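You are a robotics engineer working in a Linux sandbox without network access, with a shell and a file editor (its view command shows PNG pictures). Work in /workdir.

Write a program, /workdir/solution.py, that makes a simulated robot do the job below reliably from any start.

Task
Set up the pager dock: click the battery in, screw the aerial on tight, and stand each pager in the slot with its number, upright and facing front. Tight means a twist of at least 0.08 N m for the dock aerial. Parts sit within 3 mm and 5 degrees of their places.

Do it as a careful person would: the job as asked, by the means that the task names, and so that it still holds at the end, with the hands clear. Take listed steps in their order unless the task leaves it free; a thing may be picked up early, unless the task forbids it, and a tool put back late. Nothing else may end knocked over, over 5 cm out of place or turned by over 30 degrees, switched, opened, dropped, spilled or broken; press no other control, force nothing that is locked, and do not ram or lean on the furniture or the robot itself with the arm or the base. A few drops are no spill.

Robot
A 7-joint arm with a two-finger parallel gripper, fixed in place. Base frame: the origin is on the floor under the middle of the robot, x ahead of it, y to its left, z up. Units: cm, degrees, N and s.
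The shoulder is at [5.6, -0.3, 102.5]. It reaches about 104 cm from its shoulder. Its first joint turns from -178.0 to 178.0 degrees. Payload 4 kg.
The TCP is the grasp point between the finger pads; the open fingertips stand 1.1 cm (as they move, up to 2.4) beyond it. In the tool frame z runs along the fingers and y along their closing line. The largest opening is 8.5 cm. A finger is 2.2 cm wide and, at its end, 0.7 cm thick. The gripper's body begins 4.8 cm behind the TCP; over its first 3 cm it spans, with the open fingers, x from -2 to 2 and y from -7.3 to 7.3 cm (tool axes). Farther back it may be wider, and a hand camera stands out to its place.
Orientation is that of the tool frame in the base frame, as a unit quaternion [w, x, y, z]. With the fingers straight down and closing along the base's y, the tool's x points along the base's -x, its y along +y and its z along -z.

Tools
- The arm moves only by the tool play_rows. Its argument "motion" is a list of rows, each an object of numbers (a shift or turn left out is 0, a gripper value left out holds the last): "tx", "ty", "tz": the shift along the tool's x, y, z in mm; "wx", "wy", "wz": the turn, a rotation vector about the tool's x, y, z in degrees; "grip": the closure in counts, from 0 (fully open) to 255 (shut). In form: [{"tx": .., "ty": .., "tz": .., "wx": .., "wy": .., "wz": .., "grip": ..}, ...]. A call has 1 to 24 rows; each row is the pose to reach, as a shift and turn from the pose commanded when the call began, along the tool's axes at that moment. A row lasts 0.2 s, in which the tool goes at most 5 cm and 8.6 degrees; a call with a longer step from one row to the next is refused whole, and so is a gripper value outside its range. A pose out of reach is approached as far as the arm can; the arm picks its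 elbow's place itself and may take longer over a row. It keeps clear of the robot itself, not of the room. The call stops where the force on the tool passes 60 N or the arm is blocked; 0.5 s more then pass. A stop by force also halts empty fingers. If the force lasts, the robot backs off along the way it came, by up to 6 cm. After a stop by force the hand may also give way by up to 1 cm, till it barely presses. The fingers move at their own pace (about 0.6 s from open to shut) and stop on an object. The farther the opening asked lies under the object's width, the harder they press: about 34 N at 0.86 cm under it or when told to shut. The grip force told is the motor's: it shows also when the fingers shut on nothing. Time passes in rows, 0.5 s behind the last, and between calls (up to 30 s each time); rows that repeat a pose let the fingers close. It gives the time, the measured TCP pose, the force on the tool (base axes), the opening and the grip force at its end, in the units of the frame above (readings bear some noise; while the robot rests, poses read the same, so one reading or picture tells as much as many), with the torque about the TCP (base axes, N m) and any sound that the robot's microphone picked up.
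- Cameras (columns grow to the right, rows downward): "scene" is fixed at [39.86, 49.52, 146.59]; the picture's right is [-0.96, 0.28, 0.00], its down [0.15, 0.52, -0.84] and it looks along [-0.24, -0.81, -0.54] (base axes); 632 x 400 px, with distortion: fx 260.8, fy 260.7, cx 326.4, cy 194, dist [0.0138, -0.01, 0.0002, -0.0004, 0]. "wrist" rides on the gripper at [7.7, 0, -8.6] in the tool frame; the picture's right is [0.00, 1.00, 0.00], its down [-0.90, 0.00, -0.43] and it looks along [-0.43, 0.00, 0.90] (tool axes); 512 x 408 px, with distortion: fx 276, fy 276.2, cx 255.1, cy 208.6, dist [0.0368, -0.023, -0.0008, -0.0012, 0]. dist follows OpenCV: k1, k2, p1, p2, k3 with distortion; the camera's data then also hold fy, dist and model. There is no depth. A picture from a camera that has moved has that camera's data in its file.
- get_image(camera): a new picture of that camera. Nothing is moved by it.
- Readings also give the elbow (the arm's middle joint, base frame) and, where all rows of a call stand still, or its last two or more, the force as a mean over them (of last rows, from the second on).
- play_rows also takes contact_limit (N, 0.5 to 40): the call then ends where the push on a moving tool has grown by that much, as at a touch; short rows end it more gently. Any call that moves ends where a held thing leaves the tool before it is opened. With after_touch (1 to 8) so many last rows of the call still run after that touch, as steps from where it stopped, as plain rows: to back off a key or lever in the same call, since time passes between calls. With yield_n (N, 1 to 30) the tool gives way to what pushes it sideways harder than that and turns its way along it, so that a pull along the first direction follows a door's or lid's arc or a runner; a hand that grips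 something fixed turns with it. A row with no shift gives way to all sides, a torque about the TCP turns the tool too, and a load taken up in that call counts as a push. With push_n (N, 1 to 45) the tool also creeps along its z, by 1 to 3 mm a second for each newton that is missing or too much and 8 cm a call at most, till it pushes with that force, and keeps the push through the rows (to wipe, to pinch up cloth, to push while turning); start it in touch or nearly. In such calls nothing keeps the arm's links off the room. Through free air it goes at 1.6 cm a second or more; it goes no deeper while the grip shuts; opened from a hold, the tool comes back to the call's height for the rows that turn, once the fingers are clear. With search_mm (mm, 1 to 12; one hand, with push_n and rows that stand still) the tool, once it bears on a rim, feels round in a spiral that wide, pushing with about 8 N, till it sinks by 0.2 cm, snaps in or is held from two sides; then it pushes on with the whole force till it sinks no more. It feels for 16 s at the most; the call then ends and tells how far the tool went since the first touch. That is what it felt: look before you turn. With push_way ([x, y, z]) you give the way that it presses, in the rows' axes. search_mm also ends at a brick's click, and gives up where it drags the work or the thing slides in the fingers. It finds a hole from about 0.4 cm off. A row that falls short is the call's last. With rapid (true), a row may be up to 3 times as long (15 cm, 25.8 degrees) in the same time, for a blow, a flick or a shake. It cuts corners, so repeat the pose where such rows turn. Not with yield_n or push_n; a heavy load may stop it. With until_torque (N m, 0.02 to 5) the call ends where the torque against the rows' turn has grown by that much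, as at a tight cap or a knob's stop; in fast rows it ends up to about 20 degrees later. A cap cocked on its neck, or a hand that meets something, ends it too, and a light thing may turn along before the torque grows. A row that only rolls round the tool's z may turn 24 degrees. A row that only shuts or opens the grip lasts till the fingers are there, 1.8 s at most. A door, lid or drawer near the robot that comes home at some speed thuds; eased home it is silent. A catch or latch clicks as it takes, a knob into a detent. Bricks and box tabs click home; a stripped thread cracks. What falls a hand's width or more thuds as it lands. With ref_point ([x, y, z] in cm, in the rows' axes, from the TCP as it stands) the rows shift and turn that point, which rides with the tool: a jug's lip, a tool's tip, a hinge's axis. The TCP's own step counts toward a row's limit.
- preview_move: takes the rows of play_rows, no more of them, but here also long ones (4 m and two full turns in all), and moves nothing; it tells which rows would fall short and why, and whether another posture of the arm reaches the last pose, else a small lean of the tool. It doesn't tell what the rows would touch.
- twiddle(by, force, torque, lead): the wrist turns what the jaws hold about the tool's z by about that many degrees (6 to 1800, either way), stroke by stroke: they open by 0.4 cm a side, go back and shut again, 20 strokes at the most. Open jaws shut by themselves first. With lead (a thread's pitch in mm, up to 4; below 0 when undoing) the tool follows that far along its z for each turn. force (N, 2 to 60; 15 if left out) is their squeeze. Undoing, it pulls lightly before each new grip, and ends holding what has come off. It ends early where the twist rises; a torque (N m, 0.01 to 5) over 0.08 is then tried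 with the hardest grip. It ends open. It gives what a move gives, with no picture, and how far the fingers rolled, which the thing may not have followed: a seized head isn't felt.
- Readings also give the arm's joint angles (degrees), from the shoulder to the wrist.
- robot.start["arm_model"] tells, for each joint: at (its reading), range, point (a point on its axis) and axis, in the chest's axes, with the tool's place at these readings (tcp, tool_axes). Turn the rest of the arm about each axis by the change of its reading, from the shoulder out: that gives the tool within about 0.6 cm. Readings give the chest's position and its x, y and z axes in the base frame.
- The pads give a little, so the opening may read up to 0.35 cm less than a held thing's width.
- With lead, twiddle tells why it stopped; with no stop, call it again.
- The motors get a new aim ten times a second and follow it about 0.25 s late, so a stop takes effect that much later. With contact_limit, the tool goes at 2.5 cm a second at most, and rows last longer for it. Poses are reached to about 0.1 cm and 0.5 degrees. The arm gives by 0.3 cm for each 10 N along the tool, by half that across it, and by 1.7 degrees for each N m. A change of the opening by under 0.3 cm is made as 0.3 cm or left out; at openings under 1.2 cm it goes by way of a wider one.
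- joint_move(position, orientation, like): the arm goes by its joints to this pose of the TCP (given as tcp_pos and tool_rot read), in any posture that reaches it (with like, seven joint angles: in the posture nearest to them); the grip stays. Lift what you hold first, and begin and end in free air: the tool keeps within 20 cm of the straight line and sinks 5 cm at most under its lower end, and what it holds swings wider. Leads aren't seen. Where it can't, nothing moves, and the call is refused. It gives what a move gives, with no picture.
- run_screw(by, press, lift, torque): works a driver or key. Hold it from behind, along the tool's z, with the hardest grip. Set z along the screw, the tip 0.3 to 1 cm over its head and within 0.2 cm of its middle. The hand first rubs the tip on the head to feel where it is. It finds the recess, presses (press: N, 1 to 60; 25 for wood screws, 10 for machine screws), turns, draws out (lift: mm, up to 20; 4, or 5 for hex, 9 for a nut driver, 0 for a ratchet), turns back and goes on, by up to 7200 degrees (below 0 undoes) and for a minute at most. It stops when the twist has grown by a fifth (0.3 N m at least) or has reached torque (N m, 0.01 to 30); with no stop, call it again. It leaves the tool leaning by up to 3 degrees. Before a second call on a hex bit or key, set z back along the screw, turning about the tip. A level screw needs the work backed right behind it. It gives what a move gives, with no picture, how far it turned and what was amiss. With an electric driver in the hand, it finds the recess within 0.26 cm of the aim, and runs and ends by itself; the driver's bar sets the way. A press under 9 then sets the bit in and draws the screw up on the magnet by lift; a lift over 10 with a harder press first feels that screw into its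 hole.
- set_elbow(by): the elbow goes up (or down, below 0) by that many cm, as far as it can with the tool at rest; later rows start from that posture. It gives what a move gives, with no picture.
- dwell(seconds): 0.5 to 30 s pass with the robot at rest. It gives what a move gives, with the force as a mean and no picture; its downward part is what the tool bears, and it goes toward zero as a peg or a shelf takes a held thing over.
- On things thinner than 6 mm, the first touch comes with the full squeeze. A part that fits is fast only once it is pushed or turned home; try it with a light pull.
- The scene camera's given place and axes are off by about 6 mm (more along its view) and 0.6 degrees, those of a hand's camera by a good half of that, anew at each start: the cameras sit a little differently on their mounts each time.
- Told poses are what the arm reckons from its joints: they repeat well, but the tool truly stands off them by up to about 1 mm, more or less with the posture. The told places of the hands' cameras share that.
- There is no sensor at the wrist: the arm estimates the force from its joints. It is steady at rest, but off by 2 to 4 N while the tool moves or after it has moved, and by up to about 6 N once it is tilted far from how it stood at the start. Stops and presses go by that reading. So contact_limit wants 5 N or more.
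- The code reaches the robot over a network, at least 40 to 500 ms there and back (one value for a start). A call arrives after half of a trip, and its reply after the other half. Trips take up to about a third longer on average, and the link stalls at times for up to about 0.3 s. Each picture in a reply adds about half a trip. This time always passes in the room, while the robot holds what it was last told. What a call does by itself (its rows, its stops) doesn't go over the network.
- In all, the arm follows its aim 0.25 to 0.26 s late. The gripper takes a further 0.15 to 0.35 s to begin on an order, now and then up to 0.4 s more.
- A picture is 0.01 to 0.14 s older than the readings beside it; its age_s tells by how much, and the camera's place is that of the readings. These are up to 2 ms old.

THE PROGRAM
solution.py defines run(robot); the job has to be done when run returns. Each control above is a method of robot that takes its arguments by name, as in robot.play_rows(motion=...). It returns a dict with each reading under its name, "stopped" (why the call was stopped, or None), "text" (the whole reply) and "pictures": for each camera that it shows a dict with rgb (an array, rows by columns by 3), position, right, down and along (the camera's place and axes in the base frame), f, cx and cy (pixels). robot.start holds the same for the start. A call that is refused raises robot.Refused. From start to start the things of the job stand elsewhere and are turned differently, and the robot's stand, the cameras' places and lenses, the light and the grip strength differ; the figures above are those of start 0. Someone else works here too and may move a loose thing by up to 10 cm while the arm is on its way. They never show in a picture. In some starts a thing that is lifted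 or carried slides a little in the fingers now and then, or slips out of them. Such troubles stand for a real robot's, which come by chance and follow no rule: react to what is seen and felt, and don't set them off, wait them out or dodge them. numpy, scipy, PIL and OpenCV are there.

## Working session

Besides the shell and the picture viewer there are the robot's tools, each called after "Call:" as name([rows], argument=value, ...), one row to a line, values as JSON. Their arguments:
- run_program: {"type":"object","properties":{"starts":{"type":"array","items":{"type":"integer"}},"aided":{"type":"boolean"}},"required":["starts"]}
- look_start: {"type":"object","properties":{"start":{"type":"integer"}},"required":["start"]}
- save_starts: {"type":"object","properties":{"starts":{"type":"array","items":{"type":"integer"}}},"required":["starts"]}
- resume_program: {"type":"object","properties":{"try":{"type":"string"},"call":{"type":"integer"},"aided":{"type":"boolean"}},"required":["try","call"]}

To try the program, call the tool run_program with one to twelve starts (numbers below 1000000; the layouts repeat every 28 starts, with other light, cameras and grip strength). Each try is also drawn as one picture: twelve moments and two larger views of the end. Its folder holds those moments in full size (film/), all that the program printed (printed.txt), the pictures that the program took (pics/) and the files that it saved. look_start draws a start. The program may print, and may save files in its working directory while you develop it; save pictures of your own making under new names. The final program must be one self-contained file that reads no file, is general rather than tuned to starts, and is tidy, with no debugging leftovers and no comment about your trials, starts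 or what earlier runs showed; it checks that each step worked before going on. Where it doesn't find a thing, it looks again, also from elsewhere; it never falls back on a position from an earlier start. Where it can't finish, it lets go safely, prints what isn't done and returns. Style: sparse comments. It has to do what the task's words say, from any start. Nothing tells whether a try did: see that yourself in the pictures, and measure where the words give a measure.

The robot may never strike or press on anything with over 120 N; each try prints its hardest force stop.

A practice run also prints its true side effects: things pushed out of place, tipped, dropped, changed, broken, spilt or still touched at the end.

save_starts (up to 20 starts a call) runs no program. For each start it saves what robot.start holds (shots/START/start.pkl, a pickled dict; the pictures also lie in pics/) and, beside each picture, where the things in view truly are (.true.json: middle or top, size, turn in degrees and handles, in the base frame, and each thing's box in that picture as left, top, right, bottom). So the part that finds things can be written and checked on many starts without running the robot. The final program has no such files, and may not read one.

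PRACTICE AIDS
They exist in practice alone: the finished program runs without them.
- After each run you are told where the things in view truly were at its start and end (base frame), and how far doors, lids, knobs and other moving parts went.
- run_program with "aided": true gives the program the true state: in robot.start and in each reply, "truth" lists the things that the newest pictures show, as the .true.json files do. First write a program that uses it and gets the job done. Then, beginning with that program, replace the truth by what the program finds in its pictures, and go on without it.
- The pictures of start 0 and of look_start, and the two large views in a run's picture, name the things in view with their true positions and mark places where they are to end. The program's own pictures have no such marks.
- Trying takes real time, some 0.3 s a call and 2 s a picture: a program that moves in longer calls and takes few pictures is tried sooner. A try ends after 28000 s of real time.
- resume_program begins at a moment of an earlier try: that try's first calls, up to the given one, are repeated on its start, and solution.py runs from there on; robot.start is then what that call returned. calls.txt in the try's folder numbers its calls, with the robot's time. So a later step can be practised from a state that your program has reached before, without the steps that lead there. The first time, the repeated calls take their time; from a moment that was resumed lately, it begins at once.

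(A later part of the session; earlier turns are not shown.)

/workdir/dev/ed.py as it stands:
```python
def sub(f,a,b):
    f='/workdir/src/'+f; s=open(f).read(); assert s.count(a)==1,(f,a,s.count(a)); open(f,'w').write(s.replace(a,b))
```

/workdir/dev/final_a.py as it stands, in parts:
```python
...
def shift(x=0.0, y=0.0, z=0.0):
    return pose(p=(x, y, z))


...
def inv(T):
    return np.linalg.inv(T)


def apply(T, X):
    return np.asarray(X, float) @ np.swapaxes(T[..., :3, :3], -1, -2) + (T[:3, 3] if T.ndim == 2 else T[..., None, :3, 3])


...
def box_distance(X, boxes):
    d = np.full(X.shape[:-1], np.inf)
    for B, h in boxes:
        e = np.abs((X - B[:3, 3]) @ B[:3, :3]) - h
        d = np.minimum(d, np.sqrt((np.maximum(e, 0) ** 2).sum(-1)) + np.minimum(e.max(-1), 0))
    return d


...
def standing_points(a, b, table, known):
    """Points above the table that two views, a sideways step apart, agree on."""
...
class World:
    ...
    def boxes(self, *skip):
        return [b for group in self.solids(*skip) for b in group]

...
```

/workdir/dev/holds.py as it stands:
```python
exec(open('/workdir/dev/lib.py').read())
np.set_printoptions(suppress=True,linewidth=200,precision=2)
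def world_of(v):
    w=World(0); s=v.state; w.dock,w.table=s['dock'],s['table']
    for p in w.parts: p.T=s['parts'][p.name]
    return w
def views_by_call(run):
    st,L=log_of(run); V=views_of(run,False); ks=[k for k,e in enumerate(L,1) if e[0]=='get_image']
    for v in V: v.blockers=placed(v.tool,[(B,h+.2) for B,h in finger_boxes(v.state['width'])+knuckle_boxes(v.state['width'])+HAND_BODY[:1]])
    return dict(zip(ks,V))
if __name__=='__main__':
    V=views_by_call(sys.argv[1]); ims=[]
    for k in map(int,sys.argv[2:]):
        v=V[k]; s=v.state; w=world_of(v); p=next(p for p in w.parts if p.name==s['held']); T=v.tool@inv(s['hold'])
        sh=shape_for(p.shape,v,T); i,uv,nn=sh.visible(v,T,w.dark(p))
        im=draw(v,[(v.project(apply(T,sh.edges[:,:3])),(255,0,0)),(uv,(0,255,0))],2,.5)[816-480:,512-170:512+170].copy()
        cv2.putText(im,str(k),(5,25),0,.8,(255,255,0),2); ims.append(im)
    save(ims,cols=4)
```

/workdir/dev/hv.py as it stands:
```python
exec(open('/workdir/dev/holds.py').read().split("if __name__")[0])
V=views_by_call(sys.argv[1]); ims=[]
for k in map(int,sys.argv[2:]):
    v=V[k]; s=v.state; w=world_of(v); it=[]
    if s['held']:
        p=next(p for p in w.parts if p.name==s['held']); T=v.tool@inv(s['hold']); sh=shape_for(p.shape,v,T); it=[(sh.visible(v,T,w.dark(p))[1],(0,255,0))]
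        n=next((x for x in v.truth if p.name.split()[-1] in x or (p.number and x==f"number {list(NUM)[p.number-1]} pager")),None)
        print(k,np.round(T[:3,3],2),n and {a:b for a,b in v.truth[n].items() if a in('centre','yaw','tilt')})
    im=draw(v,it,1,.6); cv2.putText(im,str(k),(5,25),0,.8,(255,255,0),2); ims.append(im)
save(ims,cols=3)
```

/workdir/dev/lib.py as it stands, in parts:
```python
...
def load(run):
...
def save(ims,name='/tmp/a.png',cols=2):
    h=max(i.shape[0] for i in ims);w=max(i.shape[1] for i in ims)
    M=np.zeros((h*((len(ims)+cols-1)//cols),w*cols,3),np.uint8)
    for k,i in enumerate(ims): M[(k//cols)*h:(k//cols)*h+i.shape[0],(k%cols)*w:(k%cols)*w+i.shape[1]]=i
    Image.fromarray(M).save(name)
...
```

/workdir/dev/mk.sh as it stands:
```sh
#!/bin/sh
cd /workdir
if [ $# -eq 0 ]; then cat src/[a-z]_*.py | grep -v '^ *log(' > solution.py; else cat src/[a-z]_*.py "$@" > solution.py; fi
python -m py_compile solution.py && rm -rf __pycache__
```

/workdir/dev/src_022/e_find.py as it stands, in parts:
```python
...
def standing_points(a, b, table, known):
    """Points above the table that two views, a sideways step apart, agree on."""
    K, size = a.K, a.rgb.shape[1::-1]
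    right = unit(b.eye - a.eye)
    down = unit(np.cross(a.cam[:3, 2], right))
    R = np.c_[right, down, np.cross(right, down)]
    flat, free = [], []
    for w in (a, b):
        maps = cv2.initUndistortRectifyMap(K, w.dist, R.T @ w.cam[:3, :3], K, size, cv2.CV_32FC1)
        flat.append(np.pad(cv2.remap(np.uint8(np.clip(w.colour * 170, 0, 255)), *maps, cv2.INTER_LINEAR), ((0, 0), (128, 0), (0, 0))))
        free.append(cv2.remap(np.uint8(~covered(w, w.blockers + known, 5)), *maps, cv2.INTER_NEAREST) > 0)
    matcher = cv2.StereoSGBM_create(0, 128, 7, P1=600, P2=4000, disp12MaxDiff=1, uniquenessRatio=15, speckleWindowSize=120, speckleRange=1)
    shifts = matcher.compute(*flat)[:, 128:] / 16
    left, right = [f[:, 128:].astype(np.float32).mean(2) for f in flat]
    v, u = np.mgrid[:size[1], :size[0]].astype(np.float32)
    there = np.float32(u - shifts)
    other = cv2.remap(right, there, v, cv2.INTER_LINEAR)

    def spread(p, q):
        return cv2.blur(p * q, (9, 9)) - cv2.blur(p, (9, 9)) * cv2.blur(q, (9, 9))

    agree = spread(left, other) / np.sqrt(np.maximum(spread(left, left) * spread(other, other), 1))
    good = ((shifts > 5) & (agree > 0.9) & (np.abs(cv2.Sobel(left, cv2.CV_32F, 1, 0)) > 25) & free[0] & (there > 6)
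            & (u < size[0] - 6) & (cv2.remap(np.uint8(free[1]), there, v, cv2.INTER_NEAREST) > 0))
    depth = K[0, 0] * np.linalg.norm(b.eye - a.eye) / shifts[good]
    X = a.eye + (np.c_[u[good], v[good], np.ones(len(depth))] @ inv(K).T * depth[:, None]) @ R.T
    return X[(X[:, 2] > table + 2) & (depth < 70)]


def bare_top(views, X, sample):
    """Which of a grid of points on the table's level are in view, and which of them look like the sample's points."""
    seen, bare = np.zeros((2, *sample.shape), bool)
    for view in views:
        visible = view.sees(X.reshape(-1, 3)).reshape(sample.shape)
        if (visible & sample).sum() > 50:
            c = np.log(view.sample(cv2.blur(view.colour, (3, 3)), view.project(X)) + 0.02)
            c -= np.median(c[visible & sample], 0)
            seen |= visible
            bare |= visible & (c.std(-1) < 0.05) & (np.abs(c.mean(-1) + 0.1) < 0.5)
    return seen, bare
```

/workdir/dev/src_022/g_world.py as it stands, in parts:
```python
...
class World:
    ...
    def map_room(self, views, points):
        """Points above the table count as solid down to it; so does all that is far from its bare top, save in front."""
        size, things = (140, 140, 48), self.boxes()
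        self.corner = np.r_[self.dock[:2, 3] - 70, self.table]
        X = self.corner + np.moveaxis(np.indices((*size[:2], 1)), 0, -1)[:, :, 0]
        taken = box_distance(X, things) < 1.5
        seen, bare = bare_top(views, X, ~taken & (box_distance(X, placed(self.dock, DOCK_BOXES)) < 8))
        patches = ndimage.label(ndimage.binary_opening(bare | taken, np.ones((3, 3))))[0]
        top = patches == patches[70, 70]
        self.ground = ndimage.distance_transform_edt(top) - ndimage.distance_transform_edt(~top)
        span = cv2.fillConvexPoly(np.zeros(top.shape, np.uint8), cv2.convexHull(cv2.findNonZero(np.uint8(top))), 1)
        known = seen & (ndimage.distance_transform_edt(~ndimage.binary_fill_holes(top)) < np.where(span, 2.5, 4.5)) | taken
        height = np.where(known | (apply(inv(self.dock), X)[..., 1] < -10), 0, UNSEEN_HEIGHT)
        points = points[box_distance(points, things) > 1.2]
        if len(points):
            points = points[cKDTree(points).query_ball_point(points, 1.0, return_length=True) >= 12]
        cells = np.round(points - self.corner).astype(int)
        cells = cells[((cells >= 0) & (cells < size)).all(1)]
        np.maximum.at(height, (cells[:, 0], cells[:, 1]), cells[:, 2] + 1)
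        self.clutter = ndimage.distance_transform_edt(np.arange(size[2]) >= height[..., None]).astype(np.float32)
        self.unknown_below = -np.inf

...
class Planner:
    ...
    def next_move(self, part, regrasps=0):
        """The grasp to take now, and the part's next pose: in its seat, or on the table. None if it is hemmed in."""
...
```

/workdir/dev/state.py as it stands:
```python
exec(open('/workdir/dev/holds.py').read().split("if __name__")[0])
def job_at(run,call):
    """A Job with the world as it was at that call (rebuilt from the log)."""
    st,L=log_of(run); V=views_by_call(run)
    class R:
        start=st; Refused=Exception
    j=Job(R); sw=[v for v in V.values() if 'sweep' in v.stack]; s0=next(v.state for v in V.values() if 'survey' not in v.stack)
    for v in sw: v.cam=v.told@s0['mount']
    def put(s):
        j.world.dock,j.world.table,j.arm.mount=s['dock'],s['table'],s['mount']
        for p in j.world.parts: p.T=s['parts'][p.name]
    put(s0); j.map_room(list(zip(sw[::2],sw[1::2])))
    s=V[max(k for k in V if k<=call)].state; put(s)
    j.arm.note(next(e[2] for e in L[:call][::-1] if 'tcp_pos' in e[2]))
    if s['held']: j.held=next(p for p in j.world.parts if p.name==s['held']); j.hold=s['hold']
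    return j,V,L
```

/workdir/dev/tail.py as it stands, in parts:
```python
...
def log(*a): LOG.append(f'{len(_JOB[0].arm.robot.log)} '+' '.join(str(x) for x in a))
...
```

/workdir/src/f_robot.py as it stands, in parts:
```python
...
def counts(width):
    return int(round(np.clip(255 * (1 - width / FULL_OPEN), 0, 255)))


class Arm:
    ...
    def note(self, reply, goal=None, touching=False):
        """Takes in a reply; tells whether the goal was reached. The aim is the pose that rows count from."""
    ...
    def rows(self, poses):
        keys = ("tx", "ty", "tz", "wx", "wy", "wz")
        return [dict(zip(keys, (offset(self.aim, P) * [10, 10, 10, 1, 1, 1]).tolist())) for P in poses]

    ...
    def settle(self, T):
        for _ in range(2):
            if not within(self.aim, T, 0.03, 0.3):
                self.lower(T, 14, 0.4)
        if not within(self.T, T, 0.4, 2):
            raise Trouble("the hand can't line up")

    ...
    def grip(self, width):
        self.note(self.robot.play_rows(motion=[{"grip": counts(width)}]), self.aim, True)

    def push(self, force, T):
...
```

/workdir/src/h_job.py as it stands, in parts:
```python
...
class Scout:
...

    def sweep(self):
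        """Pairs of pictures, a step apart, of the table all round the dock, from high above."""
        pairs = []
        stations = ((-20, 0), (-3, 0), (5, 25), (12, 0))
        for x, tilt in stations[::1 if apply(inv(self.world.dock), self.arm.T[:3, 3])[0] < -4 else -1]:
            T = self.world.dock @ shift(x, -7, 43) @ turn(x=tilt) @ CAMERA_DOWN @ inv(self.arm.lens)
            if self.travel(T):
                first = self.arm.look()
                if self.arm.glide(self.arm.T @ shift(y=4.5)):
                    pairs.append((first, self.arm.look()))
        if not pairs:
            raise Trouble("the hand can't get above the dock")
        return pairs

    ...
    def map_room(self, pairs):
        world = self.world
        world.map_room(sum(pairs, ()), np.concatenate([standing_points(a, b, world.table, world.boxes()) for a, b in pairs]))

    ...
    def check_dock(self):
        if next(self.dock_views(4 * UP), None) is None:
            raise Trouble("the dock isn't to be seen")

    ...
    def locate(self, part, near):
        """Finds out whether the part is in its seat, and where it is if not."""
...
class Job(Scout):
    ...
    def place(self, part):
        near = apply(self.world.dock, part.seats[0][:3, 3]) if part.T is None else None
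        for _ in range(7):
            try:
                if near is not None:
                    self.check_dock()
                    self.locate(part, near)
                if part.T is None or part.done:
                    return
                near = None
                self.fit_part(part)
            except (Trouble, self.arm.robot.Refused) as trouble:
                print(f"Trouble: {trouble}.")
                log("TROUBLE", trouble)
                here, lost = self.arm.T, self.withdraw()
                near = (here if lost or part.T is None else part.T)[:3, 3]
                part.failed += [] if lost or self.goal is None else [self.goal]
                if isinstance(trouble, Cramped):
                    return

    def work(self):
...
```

View /tmp/a.png

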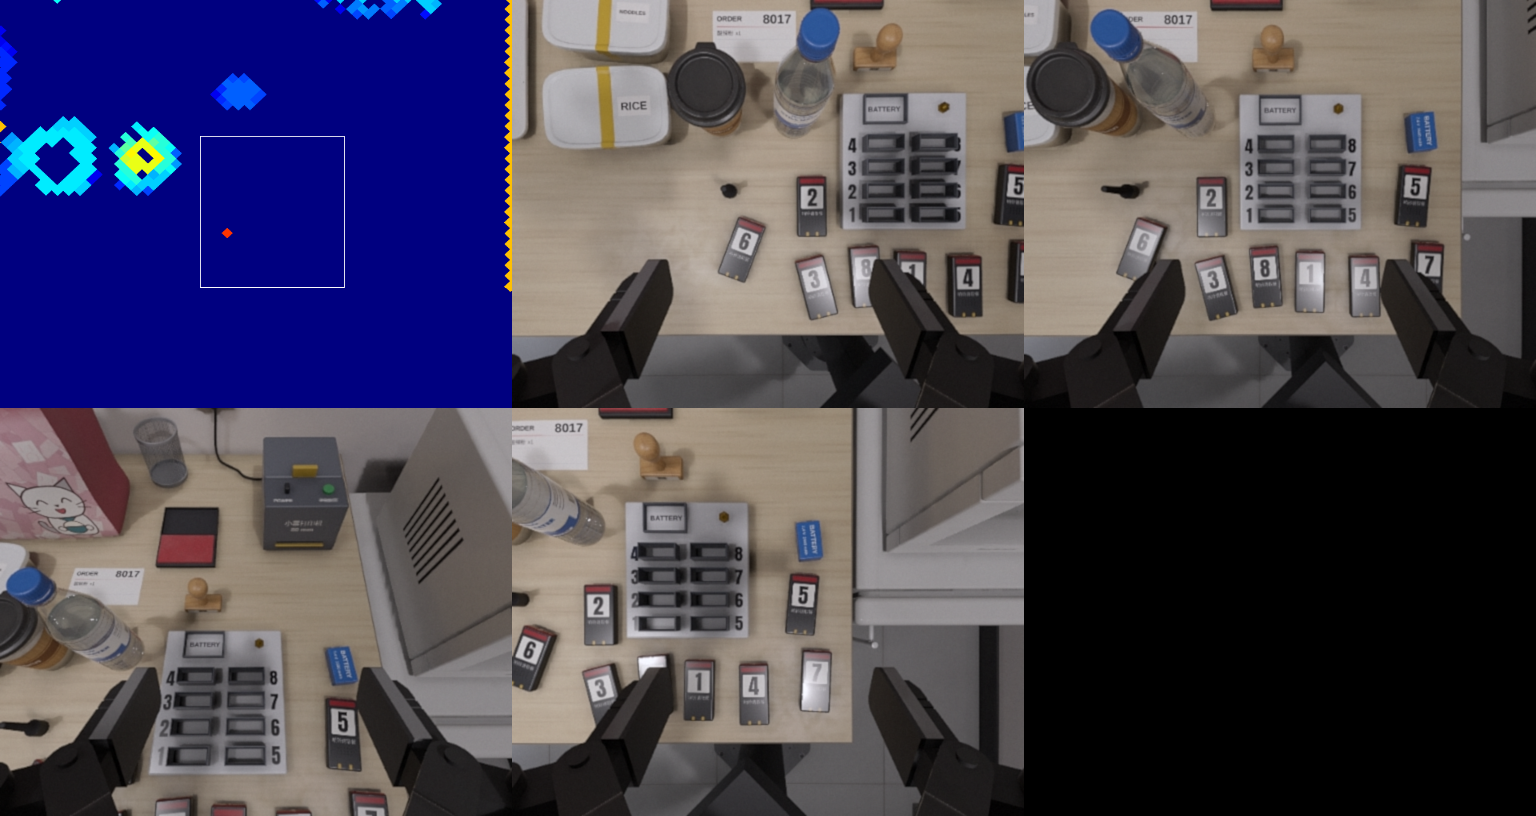

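```bash
cd /workdir; ulimit -v 2800000; mkdir -p /tmp/pts; cat > dev/pts.py <<'EOF'
import os; os.environ['UPTO']='60'
exec(open('/workdir/dev/state.py').read())
run=sys.argv[1]
j,V,L=job_at(run,50); w=j.world
s0=next(v.state for v in V.values() if 'survey' not in v.stack)
for p in w.parts: p.T=s0['parts'][p.name]
sw=[v for v in V.values() if 'sweep' in v.stack]; out=[]
for i,(a,b) in enumerate(zip(sw[::2],sw[1::2])):
    P=standing_points(a,b,w.table,w.boxes())[:,:3]; P=P[box_distance(P,w.boxes())>1.2]
    out.append(np.c_[apply(inv(w.dock),P),(((P-a.eye)@a.cam[:3,2])/a.K[0,0])**2,np.full(len(P),i)])
np.save(f'/tmp/pts/{run}.npy',np.concatenate(out))
EOF
for r in $(ls runs | grep -E '^02[0-3]_'); do timeout 100 python dev/pts.py $r 2>&1 | tail -1; done; ls /tmp/pts | wc -l
```

```text
34
```

```bash
cd /workdir; ulimit -v 2800000; cat > /tmp/f.py <<'EOF'
import numpy as np,glob,cv2,sys
from scipy.spatial import cKDTree
from PIL import Image
def old(P): return cKDTree(P[:,:3]).query_ball_point(P[:,:3],1.0,return_length=True)>=12
def area(P,r=1.0): return cKDTree(P[:,:3]).query_ball_point(P[:,:3],r,return_length=True)*P[:,3]
def new(P): return old(P)&(area(P,1.5)>0.3)
def hm(P):
    H=np.zeros((70,90)); c=np.round(P[:,:2]+[50,30]).astype(int); m=(c>=0).all(1)&(c<[90,70]).all(1)
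    np.maximum.at(H,(c[m,1],c[m,0]),P[m,2]); return H[::-1]
fs=sorted(glob.glob('/tmp/pts/*.npy')); Ho=[];Hn=[]
for f in fs:
    P=np.load(f); Ho.append(hm(P[old(P)])); Hn.append(hm(P[new(P)]))
Ho,Hn=np.array(Ho),np.array(Hn)
from scipy import ndimage
ref=ndimage.maximum_filter(np.percentile(Ho,70,axis=0),5)
for f,a,b in zip(fs,Ho,Hn):
    def ph(H): return [(int(x-50),int(69-y-30),int(H[y,x])) for y,x in np.argwhere(H>ref+3) if -35<x-50<28 and 69-y-30<22]
    P=np.load(f); o=ph(a)
    print(f[9:-4],len(o),o[:6],'| new',len(ph(b)),ph(b)[:6],'bottle',a[69-41:69-33,30:38].max().round(1),b[69-41:69-33,30:38].max().round(1),'stamp',a[69-49:69-42,42:50].max().round(1),b[69-49:69-42,42:50].max().round(1))
ims=[np.percentile(Ho,70,axis=0),Ho.max(0),Hn.max(0),Ho.min(0),Hn.min(0),np.median(Hn,0)]
ims=[cv2.resize(cv2.applyColorMap(np.uint8(np.clip(h*7,0,255)),cv2.COLORMAP_JET)[...,::-1],None,fx=5,fy=5,interpolation=0) for h in ims]
Image.fromarray(np.vstack([np.hstack(ims[:3]),np.hstack(ims[3:])])).save('/tmp/a.png')
EOF
timeout 500 python /tmp/f.py
```

```text
020_start13 2 [(23, -9, 3), (23, -10, 3)] | new 2 [(23, -9, 3), (23, -10, 3)] bottle 21.7 21.7 stamp 7.3 7.3
020_start16 0 [] | new 0 [] bottle 21.6 21.6 stamp 7.5 7.5
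020_start17 2 [(23, -9, 3), (23, -10, 3)] | new 1 [(23, -10, 3)] bottle 21.6 21.6 stamp 7.3 7.3
020_start18 0 [] | new 0 [] bottle 21.8 21.8 stamp 7.7 7.7
020_start19 5 [(-19, 16, 3), (-20, 3, 23), (-19, 3, 23), (-20, 2, 22), (-19, 2, 22)] | new 1 [(-19, 16, 3)] bottle 21.7 21.7 stamp 7.2 7.2
020_start20 0 [] | new 0 [] bottle 21.8 21.8 stamp 7.4 7.4
020_start21 5 [(-20, 17, 3), (-19, 16, 4), (-18, 16, 4), (-19, 15, 4), (-18, 15, 4)] | new 5 [(-20, 17, 3), (-19, 16, 4), (-18, 16, 4), (-19, 15, 4), (-18, 15, 4)] bottle 21.9 21.9 stamp 7.7 7.7
020_start22 0 [] | new 0 [] bottle 21.7 21.7 stamp 7.4 7.4
020_start23 0 [] | new 0 [] bottle 21.7 21.7 stamp 7.6 7.6
020_start24 0 [] | new 0 [] bottle 21.7 21.7 stamp 7.5 7.5
020_start5 2 [(-20, 2, 23), (-19, 2, 21)] | new 0 [] bottle 21.9 21.9 stamp 7.7 7.7
020_start9 0 [] | new 0 [] bottle 21.9 21.9 stamp 7.7 7.7
021_start21 5 [(-20, 17, 3), (-20, 16, 3), (-19, 16, 4), (-19, 15, 4), (-18, 15, 4)] | new 5 [(-20, 17, 3), (-20, 16, 3), (-19, 16, 4), (-19, 15, 4), (-18, 15, 4)] bottle 21.8 21.8 stamp 7.5 7.5
021_start22 0 [] | new 0 [] bottle 21.7 21.7 stamp 7.5 7.5
021_start3 6 [(-20, 3, 23), (-19, 3, 23), (-20, 2, 23), (-19, 2, 23), (-6, -3, 29), (-5, -3, 29)] | new 0 [] bottle 21.8 21.8 stamp 7.9 7.9
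021_start9 0 [] | new 0 [] bottle 22.0 22.0 stamp 7.4 7.4
022_start11 0 [] | new 0 [] bottle 21.9 21.9 stamp 7.7 7.7
022_start12 0 [] | new 0 [] bottle 21.9 21.9 stamp 7.3 7.3
022_start13 0 [] | new 0 [] bottle 21.7 21.7 stamp 7.4 7.4
022_start22 4 [(-20, 2, 23), (-19, 2, 22), (23, -9, 3), (23, -10, 3)] | new 2 [(23, -9, 3), (23, -10, 3)] bottle 21.6 21.6 stamp 7.7 7.7
022_start26 4 [(-21, 17, 3), (-20, 17, 3), (-20, 16, 3), (-19, 16, 3)] | new 4 [(-21, 17, 3), (-20, 17, 3), (-20, 16, 3), (-19, 16, 3)] bottle 21.8 21.8 stamp 7.4 7.4
022_start27 4 [(-20, 2, 23), (-19, 2, 22), (23, -9, 3), (23, -10, 3)] | new 2 [(23, -9, 3), (23, -10, 3)] bottle 22.0 22.0 stamp 7.3 7.3
023_start100 1 [(-6, -3, 29)] | new 0 [] bottle 21.9 21.9 stamp 7.4 7.4
023_start101 0 [] | new 0 [] bottle 21.9 21.9 stamp 7.2 7.2
023_start102 4 [(-20, 2, 21), (-19, 2, 21), (23, -9, 3), (23, -10, 3)] | new 2 [(23, -9, 3), (23, -10, 3)] bottle 21.8 21.8 stamp 7.3 7.3
023_start103 0 [] | new 0 [] bottle 21.8 21.8 stamp 7.3 7.3
023_start104 4 [(-21, 17, 3), (-20, 17, 3), (-20, 16, 4), (-19, 16, 4)] | new 4 [(-21, 17, 3), (-20, 17, 3), (-20, 16, 4), (-19, 16, 4)] bottle 21.8 21.8 stamp 7.6 7.6
023_start105 0 [] | new 0 [] bottle 21.7 21.7 stamp 7.2 7.2
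023_start106 0 [] | new 0 [] bottle 21.7 21.7 stamp 7.6 7.6
023_start107 2 [(23, -9, 4), (23, -10, 3)] | new 2 [(23, -9, 4), (23, -10, 3)] bottle 21.8 21.8 stamp 7.4 7.4
023_start108 0 [] | new 0 [] bottle 21.6 21.6 stamp 7.9 7.9
023_start109 1 [(-9, 8, 4)] | new 1 [(-9, 8, 4)] bottle 21.7 21.7 stamp 7.5 7.5
023_start110 2 [(-4, 11, 4), (-9, 7, 4)] | new 1 [(-4, 11, 4)] bottle 21.8 21.8 stamp 7.5 7.5
023_start111 0 [] | new 0 [] bottle 21.8 21.8 stamp 7.3 7.3
```

View /tmp/a.png

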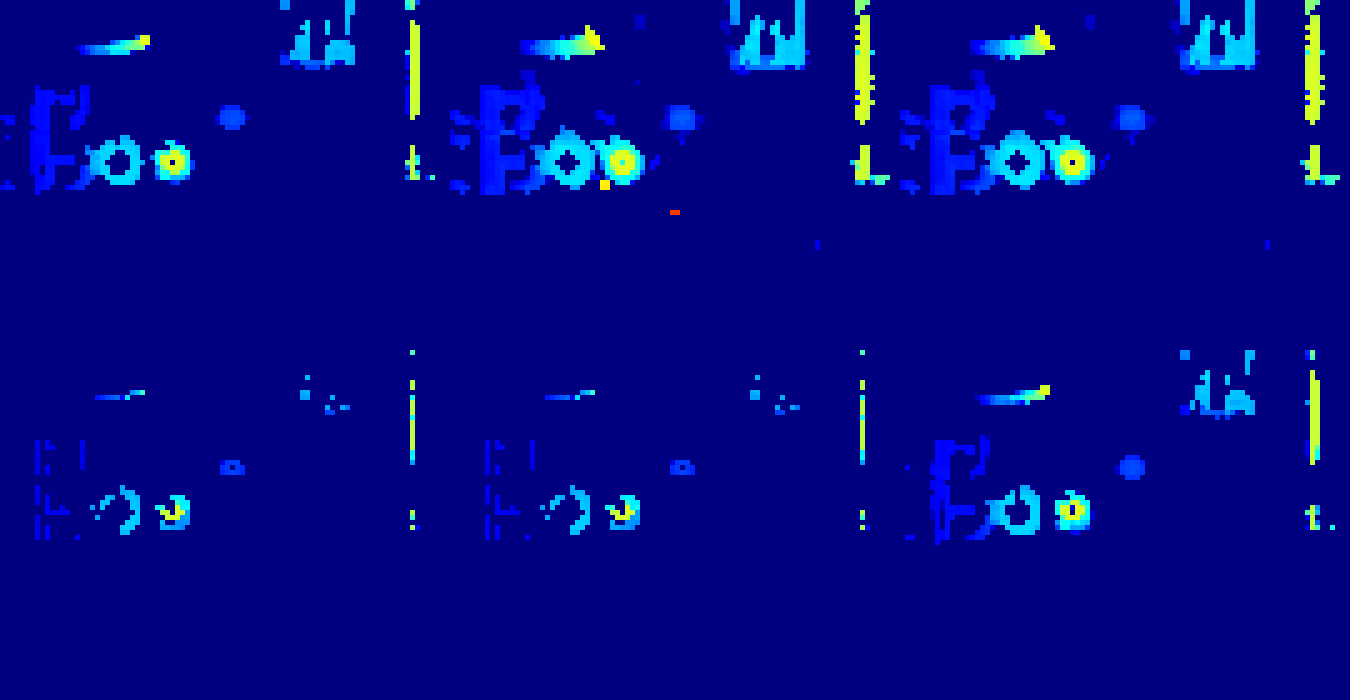

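```bash
cd /workdir; ulimit -v 2800000; cat > /tmp/g.py <<'EOF'
exec(open('/tmp/f.py').read().split("fs=sorted")[0])
fs=sorted(glob.glob('/tmp/pts/*.npy')); np.set_printoptions(precision=2,suppress=True,linewidth=200)
ph=[];cap=[];stamp=[];cup=[];low=[]
for f in fs:
    P=np.load(f); a=area(P,1.5); x,y,z=P[:,:3].T
    m=(z>14)&(x>-30)&(x<25)&(y<20)&(np.hypot(x+16,y-7)>4.2); ph.append(a[m].max() if m.any() else 0)
    m=(z>20.5)&(np.hypot(x+16,y-7)<2.2); cap.append(np.percentile(a[m],50))
    m=(z>6)&(np.hypot(x+4,y-15.5)<2.5); stamp.append(np.percentile(a[m],50))
    m=(z>10)&(np.hypot(x+27,y-7)<5.5)&(x>-25); cup.append(np.percentile(a[m],50))
    m=(z>2)&(x>-30)&(x<26)&(y<12)&((x>-11.5)|(y<1.5)); low.append(a[m].max() if m.any() else 0)
for n,v in zip('ph cap stamp cup low'.split(),(ph,cap,stamp,cup,low)): print(n,np.sort(v))
EOF
timeout 500 python /tmp/g.py; grep -n "standing_points\|map_room" src/*.py dev/*.py | cut -c1-140
```

```text
ph [0.   0.   0.   0.   0.   0.   0.   0.   0.   0.   0.   0.   0.   0.   0.   0.   0.01 0.01 0.01 0.01 0.02 0.03 0.03 0.04 0.05 0.06 0.09 0.1  0.11 0.18 0.19 0.2  0.21 0.26]
cap [1.2  1.2  1.2  1.21 1.21 1.22 1.23 1.25 1.25 1.28 1.33 1.35 1.35 1.35 1.36 1.37 1.37 1.38 1.39 1.41 1.42 1.44 1.44 1.47 1.49 1.5  1.51 1.53 1.54 1.54 1.56 1.58 1.62 1.64]
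stamp [5.   5.3  5.63 5.82 5.83 6.02 6.05 6.27 6.36 6.4  6.52 6.54 6.57 6.59 6.62 6.62 6.65 6.67 6.67 6.69 6.72 6.78 6.82 6.93 6.97 7.16 7.18 7.22 7.25 7.48 7.61 7.73 7.83 7.85]
cup [4.28 4.48 4.61 4.87 4.89 4.89 4.93 4.96 4.96 5.   5.03 5.04 5.04 5.06 5.06 5.07 5.08 5.08 5.09 5.16 5.18 5.19 5.21 5.27 5.32 5.32 5.38 5.41 5.46 5.58 5.59 5.6  5.62 5.79]
low [0.   0.01 0.02 0.02 0.03 0.04 0.04 0.06 0.06 0.07 0.07 0.07 0.08 0.09 0.1  0.13 0.13 0.15 0.16 0.16 0.18 0.19 0.22 0.22 0.3  0.32 0.32 0.34 0.42 0.42 0.46 0.57 0.59 0.66]
src/e_find.py:315:def standing_points(a, b, table, known):
src/g_world.py:105:    def map_room(self, views, points):
src/h_job.py:159:        self.map_room(pairs)
src/h_job.py:166:        self.map_room(pairs)
src/h_job.py:168:    def map_room(self, pairs):
src/h_job.py:170:        world.map_room(sum(pairs, ()), np.concatenate([standing_points(a, b, world.table, world.boxes()) for a, b in pairs]
dev/final_a.py:901:def standing_points(a, b, table, known):
dev/final_a.py:1169:    def map_room(self, views, points):
dev/final_a.py:1532:        self.map_room(pairs)
dev/final_a.py:1539:        self.map_room(pairs)
dev/final_a.py:1541:    def map_room(self, pairs):
dev/final_a.py:1543:        world.map_room(sum(pairs, ()), np.concatenate([standing_points(a, b, world.table, world.boxes()) for a, b in pai
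dev/pts.py:9:    P=standing_points(a,b,w.table,w.boxes())[:,:3]; P=P[box_distance(P,w.boxes())>1.2]
dev/state.py:12:    put(s0); j.map_room(list(zip(sw[::2],sw[1::2])))
```

```bash
cd /workdir; ulimit -v 2800000; cat dev/show.py | head -20; awk '$1>=196 && $1<=345' runs/023_start100/log.txt | cut -c1-130; UPTO=312 timeout 200 python dev/hv.py 023_start100 204 236 238 284 307 310 2>&1 | tail; 
```

```text
exec(open('/workdir/dev/lib.py').read())
st,L=log_of(sys.argv[1]); a,b=(int(x) for x in sys.argv[2:4]) if len(sys.argv)>3 else (1,9999)
D=None
for e in L:
    if e[4] and e[4]['dock'] is not None: D=e[4]['dock']
for k,(n,arg,r,stack,s) in enumerate(L,1):
    if not a<=k<=b: continue
    if 'refused' in r: print(k,n,'REFUSED',r['refused'][:100]); continue
    tag='/'.join(stack[1:][-3:])
    if 'tcp_pos' in r:
        T=inv(D)@reading_pose(r); opt={x:y for x,y in arg.items() if x not in('motion','position','orientation','like')}
        extra=[l[:60] for l in r['text'].split('\n') if l.startswith(('heard','stopped','row'))]
        print(k,f"{r['t']:.0f}s",tag,n[:5],len(arg.get('motion',[])),*opt.values(),'p',*np.round(T[:3,3],2),'F',*np.round(np.array(r['wrist_force'])@D[:3,:3],1),'Mz',r['torque'][2],'w',r['width'],*(['q',*np.int32(r['joint angles'])] if len(sys.argv)>4 else []),*extra)
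    elif n=='preview_move':
        if r.get('would fall short'): print(k,'preview',r['text'][:150])
    else: print(k,tag,os.path.basename(next(iter(r['pictures'].values()))['file']))
196 dock [ 0.04  0.03 -0.01] 0.7
196 seat aerial [ 0.01  0.   -0.35 -0.34  0.06  0.  ] 1.0
196 TROUBLE no room for the hand at the place for the pager 4
197 move pager 8 False [[0.0, 0.0, -1.0], [0.0, 0.0, 1.7]]
202 sight [-0.04 -0.03 -0.15] 1.0
204 sight [ 0.02 -0.   -0.11] 1.0
207 TROUBLE the pager 8 isn't in the fingers
213 dock [-0.    0.04 -0.03] 0.83
232 move pager 8 False [[0.0, 0.0, -1.0], [0.0, 0.0, 1.7]]
236 sight [ 0.07 -0.09 -0.14] 1.0
238 sight [-0.17  0.27 -1.57] 0.1
238 TROUBLE the pager 8 isn't where it was
243 dock [-0.01  0.02  0.  ] 0.83
262 move pager 8 False [[0.0, 0.0, -1.0], [0.0, -3.8, 1.7]]
266 sight [ 0.03 -0.04 -0.04] 1.0
268 sight [0.01 0.   0.  ] 1.0
272 hold [ 0.01  0.02  0.11  0.04  0.02 -0.36] 0.97 1.4
275 hold [ 0.01  0.02  0.12 -0.16  0.06 -0.35] 0.91 1.6
279 move pager 8 True [[0.0, -0.4, -0.9], [0.0, 1.9, 1.9]]
282 sight [-0.03 -0.03  0.01] 1.0
284 sight [ 0.03 -0.   -0.05] 1.0
287 TROUBLE the pager 8 isn't in the fingers
294 dock [-0.03 -0.04 -0.  ] 0.78
301 move pager 8 True [[0.0, -0.4, -0.9], [0.0, 1.9, 1.9]]
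305 sight [-0.02  0.05 -0.04] 1.0
307 sight [ 0.   -0.01 -0.11] 1.0
310 TROUBLE the pager 8 isn't in the fingers
322 dock [-0.02 -0.04 -0.03] 0.8
329 move pager 8 True [[0.0, -0.4, -0.9], [0.0, 1.9, 1.9]]
332 sight [-0.02  0.01 -0.08] 1.0
334 sight [ 0.03  0.03 -0.07] 0.98
338 hold [-0.03 -0.01  0.1   0.74 -0.01  0.01] 1.0 1.2
344 hold [-0.04 -1.15  0.07 -0.78 -0.08 -0.1 ] 1.0 26.2
Traceback (most recent call last):
  File "/workdir/dev/hv.py", line 4, in <module>
    v=V[k]; s=v.state; w=world_of(v); it=[]
      ~^^^
KeyError: 310
```

```bash
cd /workdir; ulimit -v 2800000; timeout 100 python dev/show.py 023_start100 203 232 | cut -c1-170; timeout 100 python dev/show.py 023_start100 284 314 | cut -c1-170; echo; awk '$1>=255 && $1<=300' runs/023_start106/log.txt | cut -c1-130; timeout 100 python dev/show.py 023_start106 262 285 q | cut -c1-200
```

```text
203 371s come_down/lower/glide play_ 20 8 p -5.25 -17.23 4.61 F -0.2 1.8 -0.2 Mz 0.08 w 5.2
204 pick/sight/look 240_wrist.png
205 374s come_down/lower/glide play_ 9 8 p -5.23 -17.23 2.38 F -1.9 1.6 0.6 Mz -0.04 w 5.2
206 375s fetch/pick/grip play_ 1 p -5.23 -17.23 2.38 F -2.1 1.5 0.6 Mz -0.04 w 4.47
207 377s pick/rise/glide play_ 4 p -5.23 -17.22 5.93 F -0.7 3.4 -1.2 Mz -0.07 w 2.6 stopped in row 4: the held thing left the tool; the commande
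208 378s place/withdraw/grip play_ 1 p -5.23 -17.21 5.92 F -0.6 3.3 -1.1 Mz -0.08 w 0.0
209 380s withdraw/rise/glide play_ 12 p -5.18 -17.18 17.02 F -0.4 0.4 -0.5 Mz -0.09 w 0.0
210 382s place/withdraw/grip play_ 1 p -5.18 -17.18 16.99 F -0.4 0.4 -0.4 Mz -0.09 w 8.53
211 383s by_joints/follow/glide play_ 1 p -5.18 -17.18 16.99 F -0.5 0.4 -0.3 Mz -0.09 w 8.53
212 387s <genexpr>/by_joints/swing_to joint 0 p 0.04 -11.19 14.71 F 1.1 2.5 -0.7 Mz -0.1 w 8.53
213 dock_views/look_at/look 249_wrist.png
214 388s by_joints/follow/glide play_ 1 p 0.05 -11.18 14.69 F 1.1 2.6 -0.7 Mz -0.11 w 8.53
215 391s <genexpr>/by_joints/swing_to joint 0 p -5.24 -26.01 17.09 F 0.2 4.6 -1.3 Mz -0.1 w 8.53
216 search/look_at/look 253_wrist.png
217 392s by_joints/follow/glide play_ 1 p -5.3 -25.97 17.1 F 0.8 4.1 -1.5 Mz -0.09 w 8.53
218 joint_move REFUSED it found no way there; nothing moved
219 393s by_joints/follow/glide play_ 2 p -5.27 -26.02 20.37 F 0.1 2.2 -0.4 Mz -0.06 w 8.53
220 joint_move REFUSED it found no way there; nothing moved
221 394s by_joints/follow/glide play_ 3 p -5.3 -25.99 24.38 F 0.2 2.8 -0.7 Mz -0.15 w 8.53
222 joint_move REFUSED it found no way there; nothing moved
223 396s by_joints/follow/glide play_ 3 p -5.22 -25.95 28.33 F 0.9 2.3 -0.7 Mz -0.08 w 8.53
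224 joint_move REFUSED it found no way there; nothing moved
225 397s by_joints/follow/glide play_ 3 p -5.27 -25.95 33.41 F 1.4 2.8 -1.2 Mz -0.19 w 8.53
226 joint_move REFUSED it found no way there; nothing moved
227 398s by_joints/follow/glide play_ 4 p -5.27 -25.94 40.4 F 1.4 2.8 0.5 Mz -0.13 w 8.53
228 joint_move REFUSED it found no way there; nothing moved
229 400s by_joints/follow/glide play_ 5 p -5.23 -26.0 48.31 F -0.4 3.9 -0.4 Mz -0.18 w 8.53
230 402s <genexpr>/by_joints/swing_to joint 0 p -0.21 -25.97 48.35 F 0.6 3.5 -2.3 Mz -0.09 w 8.53
231 406s by_joints/follow/glide play_ 16 p -0.17 -25.97 16.32 F 0.4 2.3 -0.3 Mz 0.02 w 8.53
232 search/look_at/look 269_wrist.png
284 pick/sight/look 325_wrist.png
285 492s come_down/lower/glide play_ 9 8 p -28.29 -21.94 2.65 F -0.0 2.5 -0.6 Mz 0.11 w 6.01
286 494s fetch/pick/grip play_ 1 p -28.31 -21.95 2.66 F -0.4 2.8 0.3 Mz 0.01 w 4.47
287 496s pick/rise/glide play_ 4 p -28.25 -21.99 6.17 F 0.8 1.5 -0.4 Mz -0.11 w 3.04 stopped in row 4: the held thing left the tool; the commande
288 496s place/withdraw/grip play_ 1 p -28.24 -21.99 6.17 F 0.4 1.4 -0.8 Mz -0.13 w 0.0
289 499s withdraw/rise/glide play_ 11 p -28.22 -22.0 17.06 F -0.4 2.3 -1.1 Mz -0.14 w 0.0
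290 501s place/withdraw/grip play_ 1 p -28.25 -22.0 16.98 F -0.3 2.3 -0.6 Mz -0.08 w 8.53
291 503s by_joints/follow/glide play_ 4 p -28.21 -21.99 24.96 F -0.9 2.1 -2.6 Mz -0.1 w 8.53
292 517s <genexpr>/by_joints/swing_to joint 0 p 5.13 -6.63 24.97 F -0.2 3.9 -1.5 Mz -0.06 w 8.53
293 519s by_joints/follow/glide play_ 5 p 5.15 -6.61 16.92 F 0.6 4.1 -0.1 Mz 0.12 w 8.53
294 dock_views/look_at/look 336_wrist.png
295 522s by_joints/follow/glide play_ 9 p 5.07 -6.56 33.87 F -0.6 2.5 -0.3 Mz -0.16 w 8.53
296 526s <genexpr>/by_joints/swing_to joint 0 p -23.19 -25.84 33.96 F -0.5 2.6 -2.2 Mz 0.03 w 8.53
297 528s by_joints/follow/glide play_ 8 p -23.18 -25.82 18.14 F -2.0 3.0 -0.6 Mz 0.14 w 8.53
298 search/look_at/look 340_wrist.png
299 529s by_joints/follow/glide play_ 1 p -23.17 -25.82 18.15 F -2.0 3.0 -0.7 Mz 0.14 w 8.53
300 532s <genexpr>/by_joints/swing_to joint 0 p -16.82 -28.55 14.01 F -0.3 1.6 -3.0 Mz -0.01 w 8.53
301 search/look_at/look 343_wrist.png
302 534s pick/reach_for/grip play_ 1 p -16.84 -28.55 14.0 F -0.1 1.5 -3.1 Mz 0.0 w 6.03
303 535s by_joints/follow/glide play_ 1 p -16.84 -28.55 14.0 F -0.1 1.6 -3.1 Mz -0.01 w 6.03
304 547s <genexpr>/by_joints/swing_to joint 0 p -28.19 -21.96 9.66 F -0.9 2.2 -2.2 Mz 0.1 w 6.03
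305 pick/sight/look 348_wrist.png
306 552s come_down/lower/glide play_ 20 8 p -28.17 -21.99 4.82 F 0.4 2.1 -2.0 Mz 0.14 w 6.03
307 pick/sight/look 350_wrist.png
308 555s come_down/lower/glide play_ 9 8 p -28.22 -22.01 2.63 F 0.8 2.8 -1.6 Mz 0.14 w 6.03
309 556s fetch/pick/grip play_ 1 p -28.21 -22.02 2.63 F 0.9 2.6 -1.7 Mz 0.12 w 4.47
310 558s pick/rise/glide play_ 4 p -28.2 -22.01 6.21 F -0.8 1.4 -1.3 Mz -0.12 w 3.43
311 558s place/withdraw/grip play_ 1 p -28.19 -22.0 6.22 F -0.5 1.6 -0.9 Mz -0.11 w 2.6 stopped in row 1: the held thing left the tool; the commande
313 560s by_rows/follow/glide play_ 3 p -28.2 -21.98 5.61 F -1.0 1.0 0.2 Mz -0.06 w 0.0
314 562s withdraw/lower/glide play_ 16 7 p -28.2 -21.99 4.18 F 0.8 1.6 1.1 Mz 0.08 w 0.0 stopped in row 11: the force on the tool changed by as much 

274 TROUBLE no way to the pager 8
280 dock [ 0.01 -0.06  0.03] 0.86
286 move pager 8 True [[0.0, -0.4, -0.9], [0.0, 1.9, 1.9]]
290 sight [ 0.01 -0.06  0.01] 1.0
292 sight [ 0.02 -0.03  0.02] 1.0
296 hold [-0.01  0.06  0.    0.71 -0.05 -0.09] 1.0 1.7
262 preview would fall short: row 3, 4 (row 3: joint 5, 6, 7 at its end (1 is at the shoulder); short by 2.8 cm and 25.0 degrees; another posture of the arm reach
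264 468s by_rows/follow/glide play_ 8 p -7.98 -7.95 13.98 F -0.3 0.7 -0.1 Mz 0.07 w 6.0 q -75 34 -27 63 -157 -76 -41
265 preview would fall short: row 3, 4, 5, 6, 7, 8 (row 3: joint 5, 7 at its end (1 is at the shoulder); short by 1.6 cm and 27.0 degrees; another posture of the 
266 preview would fall short: row 3, 4, 5, 6, 7, 8 (row 3: joint 5, 7 at its end (1 is at the shoulder); short by 1.6 cm and 27.0 degrees; another posture of the 
267 preview would fall short: row 3, 4, 5, 6 (row 3: joint 5, 7 at its end (1 is at the shoulder); short by 1.6 cm and 27.0 degrees; another posture of the arm re
268 preview would fall short: row 3, 4, 5, 6 (row 3: joint 5, 7 at its end (1 is at the shoulder); short by 1.6 cm and 27.0 degrees; another posture of the arm re
269 preview would fall short: row 3, 4, 5 (row 3: joint 5, 7 at its end (1 is at the shoulder); short by 1.6 cm and 27.0 degrees; another posture of the arm reach
270 preview would fall short: row 3, 4, 5 (row 3: joint 5, 7 at its end (1 is at the shoulder); short by 1.6 cm and 27.0 degrees; another posture of the arm reach
271 preview would fall short: row 3, 4 (row 3: joint 5, 7 at its end (1 is at the shoulder); short by 1.6 cm and 27.0 degrees; another posture of the arm reaches 
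272 preview would fall short: row 3, 4 (row 3: joint 5, 7 at its end (1 is at the shoulder); short by 1.6 cm and 27.0 degrees; another posture of the arm reaches 
273 preview would fall short: row 3, 4 (row 3: joint 5, 7 at its end (1 is at the shoulder); short by 1.4 cm and 15.0 degrees; another posture of the arm reaches 
274 preview would fall short: row 3, 4 (row 3: joint 5, 7 at its end (1 is at the shoulder); short by 1.4 cm and 15.0 degrees; another posture of the arm reaches 
275 472s withdraw/rise/glide play_ 4 p -7.95 -8.03 17.01 F -0.5 0.1 -2.0 Mz 0.03 w 6.0 q -74 33 -28 58 -157 -81 -40
276 474s place/withdraw/grip play_ 1 p -7.95 -7.95 17.02 F -1.0 0.9 -1.3 Mz -0.02 w 8.47 q -74 33 -28 58 -157 -81 -40
277 476s by_joints/follow/glide play_ 5 p -7.95 -7.96 25.03 F -1.7 -0.9 -1.4 Mz 0.12 w 8.47 q -71 35 -27 40 -156 -97 -36
278 477s <genexpr>/by_joints/swing_to joint 0 p 0.05 -2.1 25.05 F -0.9 -0.4 -0.2 Mz 0.12 w 8.47 q -82 41 -40 32 -147 -101 -28
279 478s by_joints/follow/glide play_ 3 p 0.08 -2.13 19.24 F -1.3 -0.2 0.7 Mz 0.0 w 8.47 q -87 39 -41 48 -148 -89 -32
280 dock_views/look_at/look 320_wrist.png
282 481s by_rows/follow/glide play_ 10 p -3.74 -17.7 19.2 F 0.6 0.2 -0.2 Mz 0.07 w 8.47 q -87 31 -45 62 -160 -96 -42
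283 search/look_at/look 323_wrist.png
285 485s by_rows/follow/glide play_ 13 p -0.0 -20.81 18.78 F -1.6 -1.1 0.3 Mz -0.01 w 8.47 q -121 24 -75 86 -160 -75 16
```

```bash
cd /workdir; ulimit -v 2800000; timeout 100 python dev/show.py 023_start106 192 330 q | grep "swing_to\|REFUSED\|pick/grip\|let_go/grip" | sed 's/ F .* w / w /' | cut -c1-150; python - <<'EOF'
import pickle
st,L=pickle.load(open('/workdir/runs/023_start106/log.pkl','rb')); print(st['arm_model']['range'])
EOF
```

```text
194 351s <genexpr>/by_joints/swing_to joint 0 p 9.81 -17.46 9.67 w 3.2 q -80 38 1 64 -3 102 -5
202 368s <genexpr>/by_joints/swing_to joint 0 p 0.04 -10.97 14.71 w 8.47 q -56 8 1 110 44 30 -65
205 371s <genexpr>/by_joints/swing_to joint 0 p 9.91 -28.2 17.18 w 8.47 q -62 -14 2 118 15 52 -32
208 375s <genexpr>/by_joints/swing_to joint 0 p 14.96 -28.12 16.38 w 8.47 q -106 -15 -1 122 -28 52 -5
212 385s <genexpr>/by_joints/swing_to joint 0 p 11.21 -12.28 9.41 w 6.0 q -81 26 1 80 0 73 -5
217 394s fetch/pick/grip play_ 1 p 11.22 -12.37 2.4 w 4.47 q -80 29 2 88 -1 62 -4
226 407s put_down/let_go/grip play_ 1 p 14.66 4.25 2.15 w 6.0 q -93 54 -20 44 16 83 109
229 420s <genexpr>/by_joints/swing_to joint 0 p 16.33 5.18 9.66 w 6.0 q -76 44 3 53 21 75 -75
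234 429s fetch/pick/grip play_ 1 p 16.44 5.33 2.68 w 4.47 q -76 46 3 61 23 65 -80
250 456s insert/let_go/grip play_ 1 p -3.6 0.54 8.49 w 6.0 q -9 61 84 116 -134 29 -100
278 477s <genexpr>/by_joints/swing_to joint 0 p 0.05 -2.1 25.05 w 8.47 q -82 41 -40 32 -147 -101 -28
294 500s fetch/pick/grip play_ 1 p -3.94 -16.93 2.66 w 4.47 q -84 54 -43 58 -159 -99 -34
299 joint_move REFUSED it found no way there; nothing moved
301 512s <genexpr>/by_joints/swing_to joint 0 p 3.59 0.53 23.24 w 4.47 q -64 12 1 109 -77 -21 -114
313 532s insert/let_go/grip play_ 1 p 3.6 0.52 8.53 w 6.0 q -70 28 -5 120 -38 -40 -157
316 548s <genexpr>/by_joints/swing_to joint 0 p 6.79 -5.42 19.56 w 6.0 q -86 14 0 86 -16 51 96
320 554s <genexpr>/by_joints/swing_to joint 0 p -12.53 -17.61 9.62 w 6.0 q -61 51 -1 39 -10 111 150
325 563s fetch/pick/grip play_ 1 p -12.47 -17.67 2.61 w 4.47 q -61 52 -1 49 -9 100 152
[[-175.0, 175.0], [-126.0, 126.0], [-175.0, 175.0], [2.0, 145.0], [-175.0, 175.0], [-117.0, 117.0], [-175.0, 175.0]]
```

```bash
cd /workdir; cat > /tmp/e.py <<'EOF'
exec(open('/workdir/dev/ed.py').read())
sub('e_find.py','''    """Points above the table that two views, a sideways step apart, agree on."""''',
'''    """Points above the table that two views, a sideways step apart, agree on; rows of a point and its pixel's area."""''')
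sub('e_find.py','''    return X[(X[:, 2] > table + 2) & (depth < 70)]''','''    return np.c_[X, (depth / K[0, 0]) ** 2][(X[:, 2] > table + 2) & (depth < 70)]''')
sub('g_world.py','''        points = points[box_distance(points, things) > 1.2]
        if len(points):
            points = points[cKDTree(points).query_ball_point(points, 1.0, return_length=True) >= 12]
''','''        points = dense(points[box_distance(points[:, :3], things) > 1.2])
''')
sub('e_find.py','''def bare_top(''','''def dense(rows):
    """Those of the standing points whose neighbours make up a surface; specks are false matches."""
    points, tree = rows[:, :3], cKDTree(rows[:, :3])
    near, wide = [tree.query_ball_point(points, radius, return_length=True) for radius in (1.0, 1.5)]
    return points[(near >= 12) & (wide * rows[:, 3] > 0.45)]


def bare_top(''')
sub('f_robot.py','''        self.note(self.robot.play_rows(motion=[{"grip": counts(width)}]), self.aim, True)
''','''        for _ in range(2):
            self.note(self.robot.play_rows(motion=[{"grip": counts(width)}]), self.aim, True)
            if not self.reply["stopped"]:
                break
''')
sub('h_job.py','''    def sweep(self):''','''    def sweep(self, y=-7):''')
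sub('h_job.py','''shift(x, -7, 43)''','''shift(x, y, 43)''')
sub('h_job.py','''        near = apply(self.world.dock, part.seats[0][:3, 3]) if part.T is None else None
        for _ in range(7):
            try:
                if near is not None:
                    self.check_dock()
                    self.locate(part, near)
                if part.T is None or part.done:
                    return
                near = None
''','''        near, cramped = apply(self.world.dock, part.seats[0][:3, 3]) if part.T is None else None, False
        for attempt in range(10):
            try:
                if near is not None:
                    self.check_dock()
                    self.locate(part, near)
                if part.T is None or part.done:
                    return
                near = None
                if cramped or attempt == 5:
                    self.map_room(self.sweep(-4 - attempt % 3))
''')
sub('h_job.py','''                if isinstance(trouble, Cramped):
                    return
''','''                if cramped and isinstance(trouble, Cramped):
                    return
                cramped = isinstance(trouble, Cramped)
''')
EOF
python /tmp/e.py; dev/mk.sh dev/tail.py; ulimit -v 2800000; cat > /tmp/g.py <<'EOF'
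exec(open('/workdir/dev/lib.py').read())
print(dense(np.zeros((0,4))).shape)
fs=sorted(glob.glob('/tmp/pts/*.npy')); np.set_printoptions(precision=1,suppress=True,linewidth=200)
def field(P):
    H=np.zeros((90,70),int); c=np.round(P[:,:3]+[50,30,0]).astype(int); m=(c>=0).all(1)&(c<[90,70,48]).all(1)
    np.maximum.at(H,(c[m,0],c[m,1]),c[m,2]+1); return H,ndimage.distance_transform_edt(np.arange(48)>=H[...,None])
old=lambda P:P[cKDTree(P[:,:3]).query_ball_point(P[:,:3],1.0,return_length=True)>=12]
A=[field(old(np.load(f))) for f in fs]; B=[field(dense(np.load(f))) for f in fs]
ref=np.median([h for h,_ in A],0); occ=np.arange(48)<ref[...,None]; occ[:18]=0; occ[:,52:]=0
print('old',np.array([d[occ].max() for _,d in A])); print('new',np.array([d[occ].max() for _,d in B]))
big=ndimage.maximum_filter(np.percentile([h for h,_ in A],70,axis=0),5)
print([(f[9:-4],(np.argwhere((h>big+3)[18:76,:45])+[-32,-30]).tolist()) for f,(h,_) in zip(fs,B) if (h>big+3)[18:76,:45].any()])
EOF
timeout 500 python /tmp/g.py; cat > /tmp/h.py <<'EOF'
import os; os.environ['UPTO']='200'
exec(open('/workdir/dev/state.py').read())
j,V,L=job_at('023_start100',196); m=j.plan.next_move(j.world.pagers[4]); print(m.final)
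EOF
timeout 300 python /tmp/h.py
```

```text
(0, 3)
old [2.2 2.  1.4 3.  4.  1.4 1.  3.  1.4 2.  1.  2.2 1.4 2.2 1.4 1.4 1.  2.2 2.2 3.2 2.2 2.2 2.2 3.  2.2 1.  1.  2.2 1.  1.  1.  1.  1.  2. ]
new [3.2 4.  3.  4.  4.  3.2 3.  3.  2.8 3.  3.  2.2 2.  3.  1.4 2.2 3.  4.  3.  3.2 4.  3.2 4.  3.  3.2 1.  1.  3.2 1.  3.  1.  1.4 3.  4. ]
[('020_start13', [[23, -10], [23, -9]]), ('022_start27', [[23, -10], [23, -9]]), ('023_start109', [[-9, 8]])]
True
```

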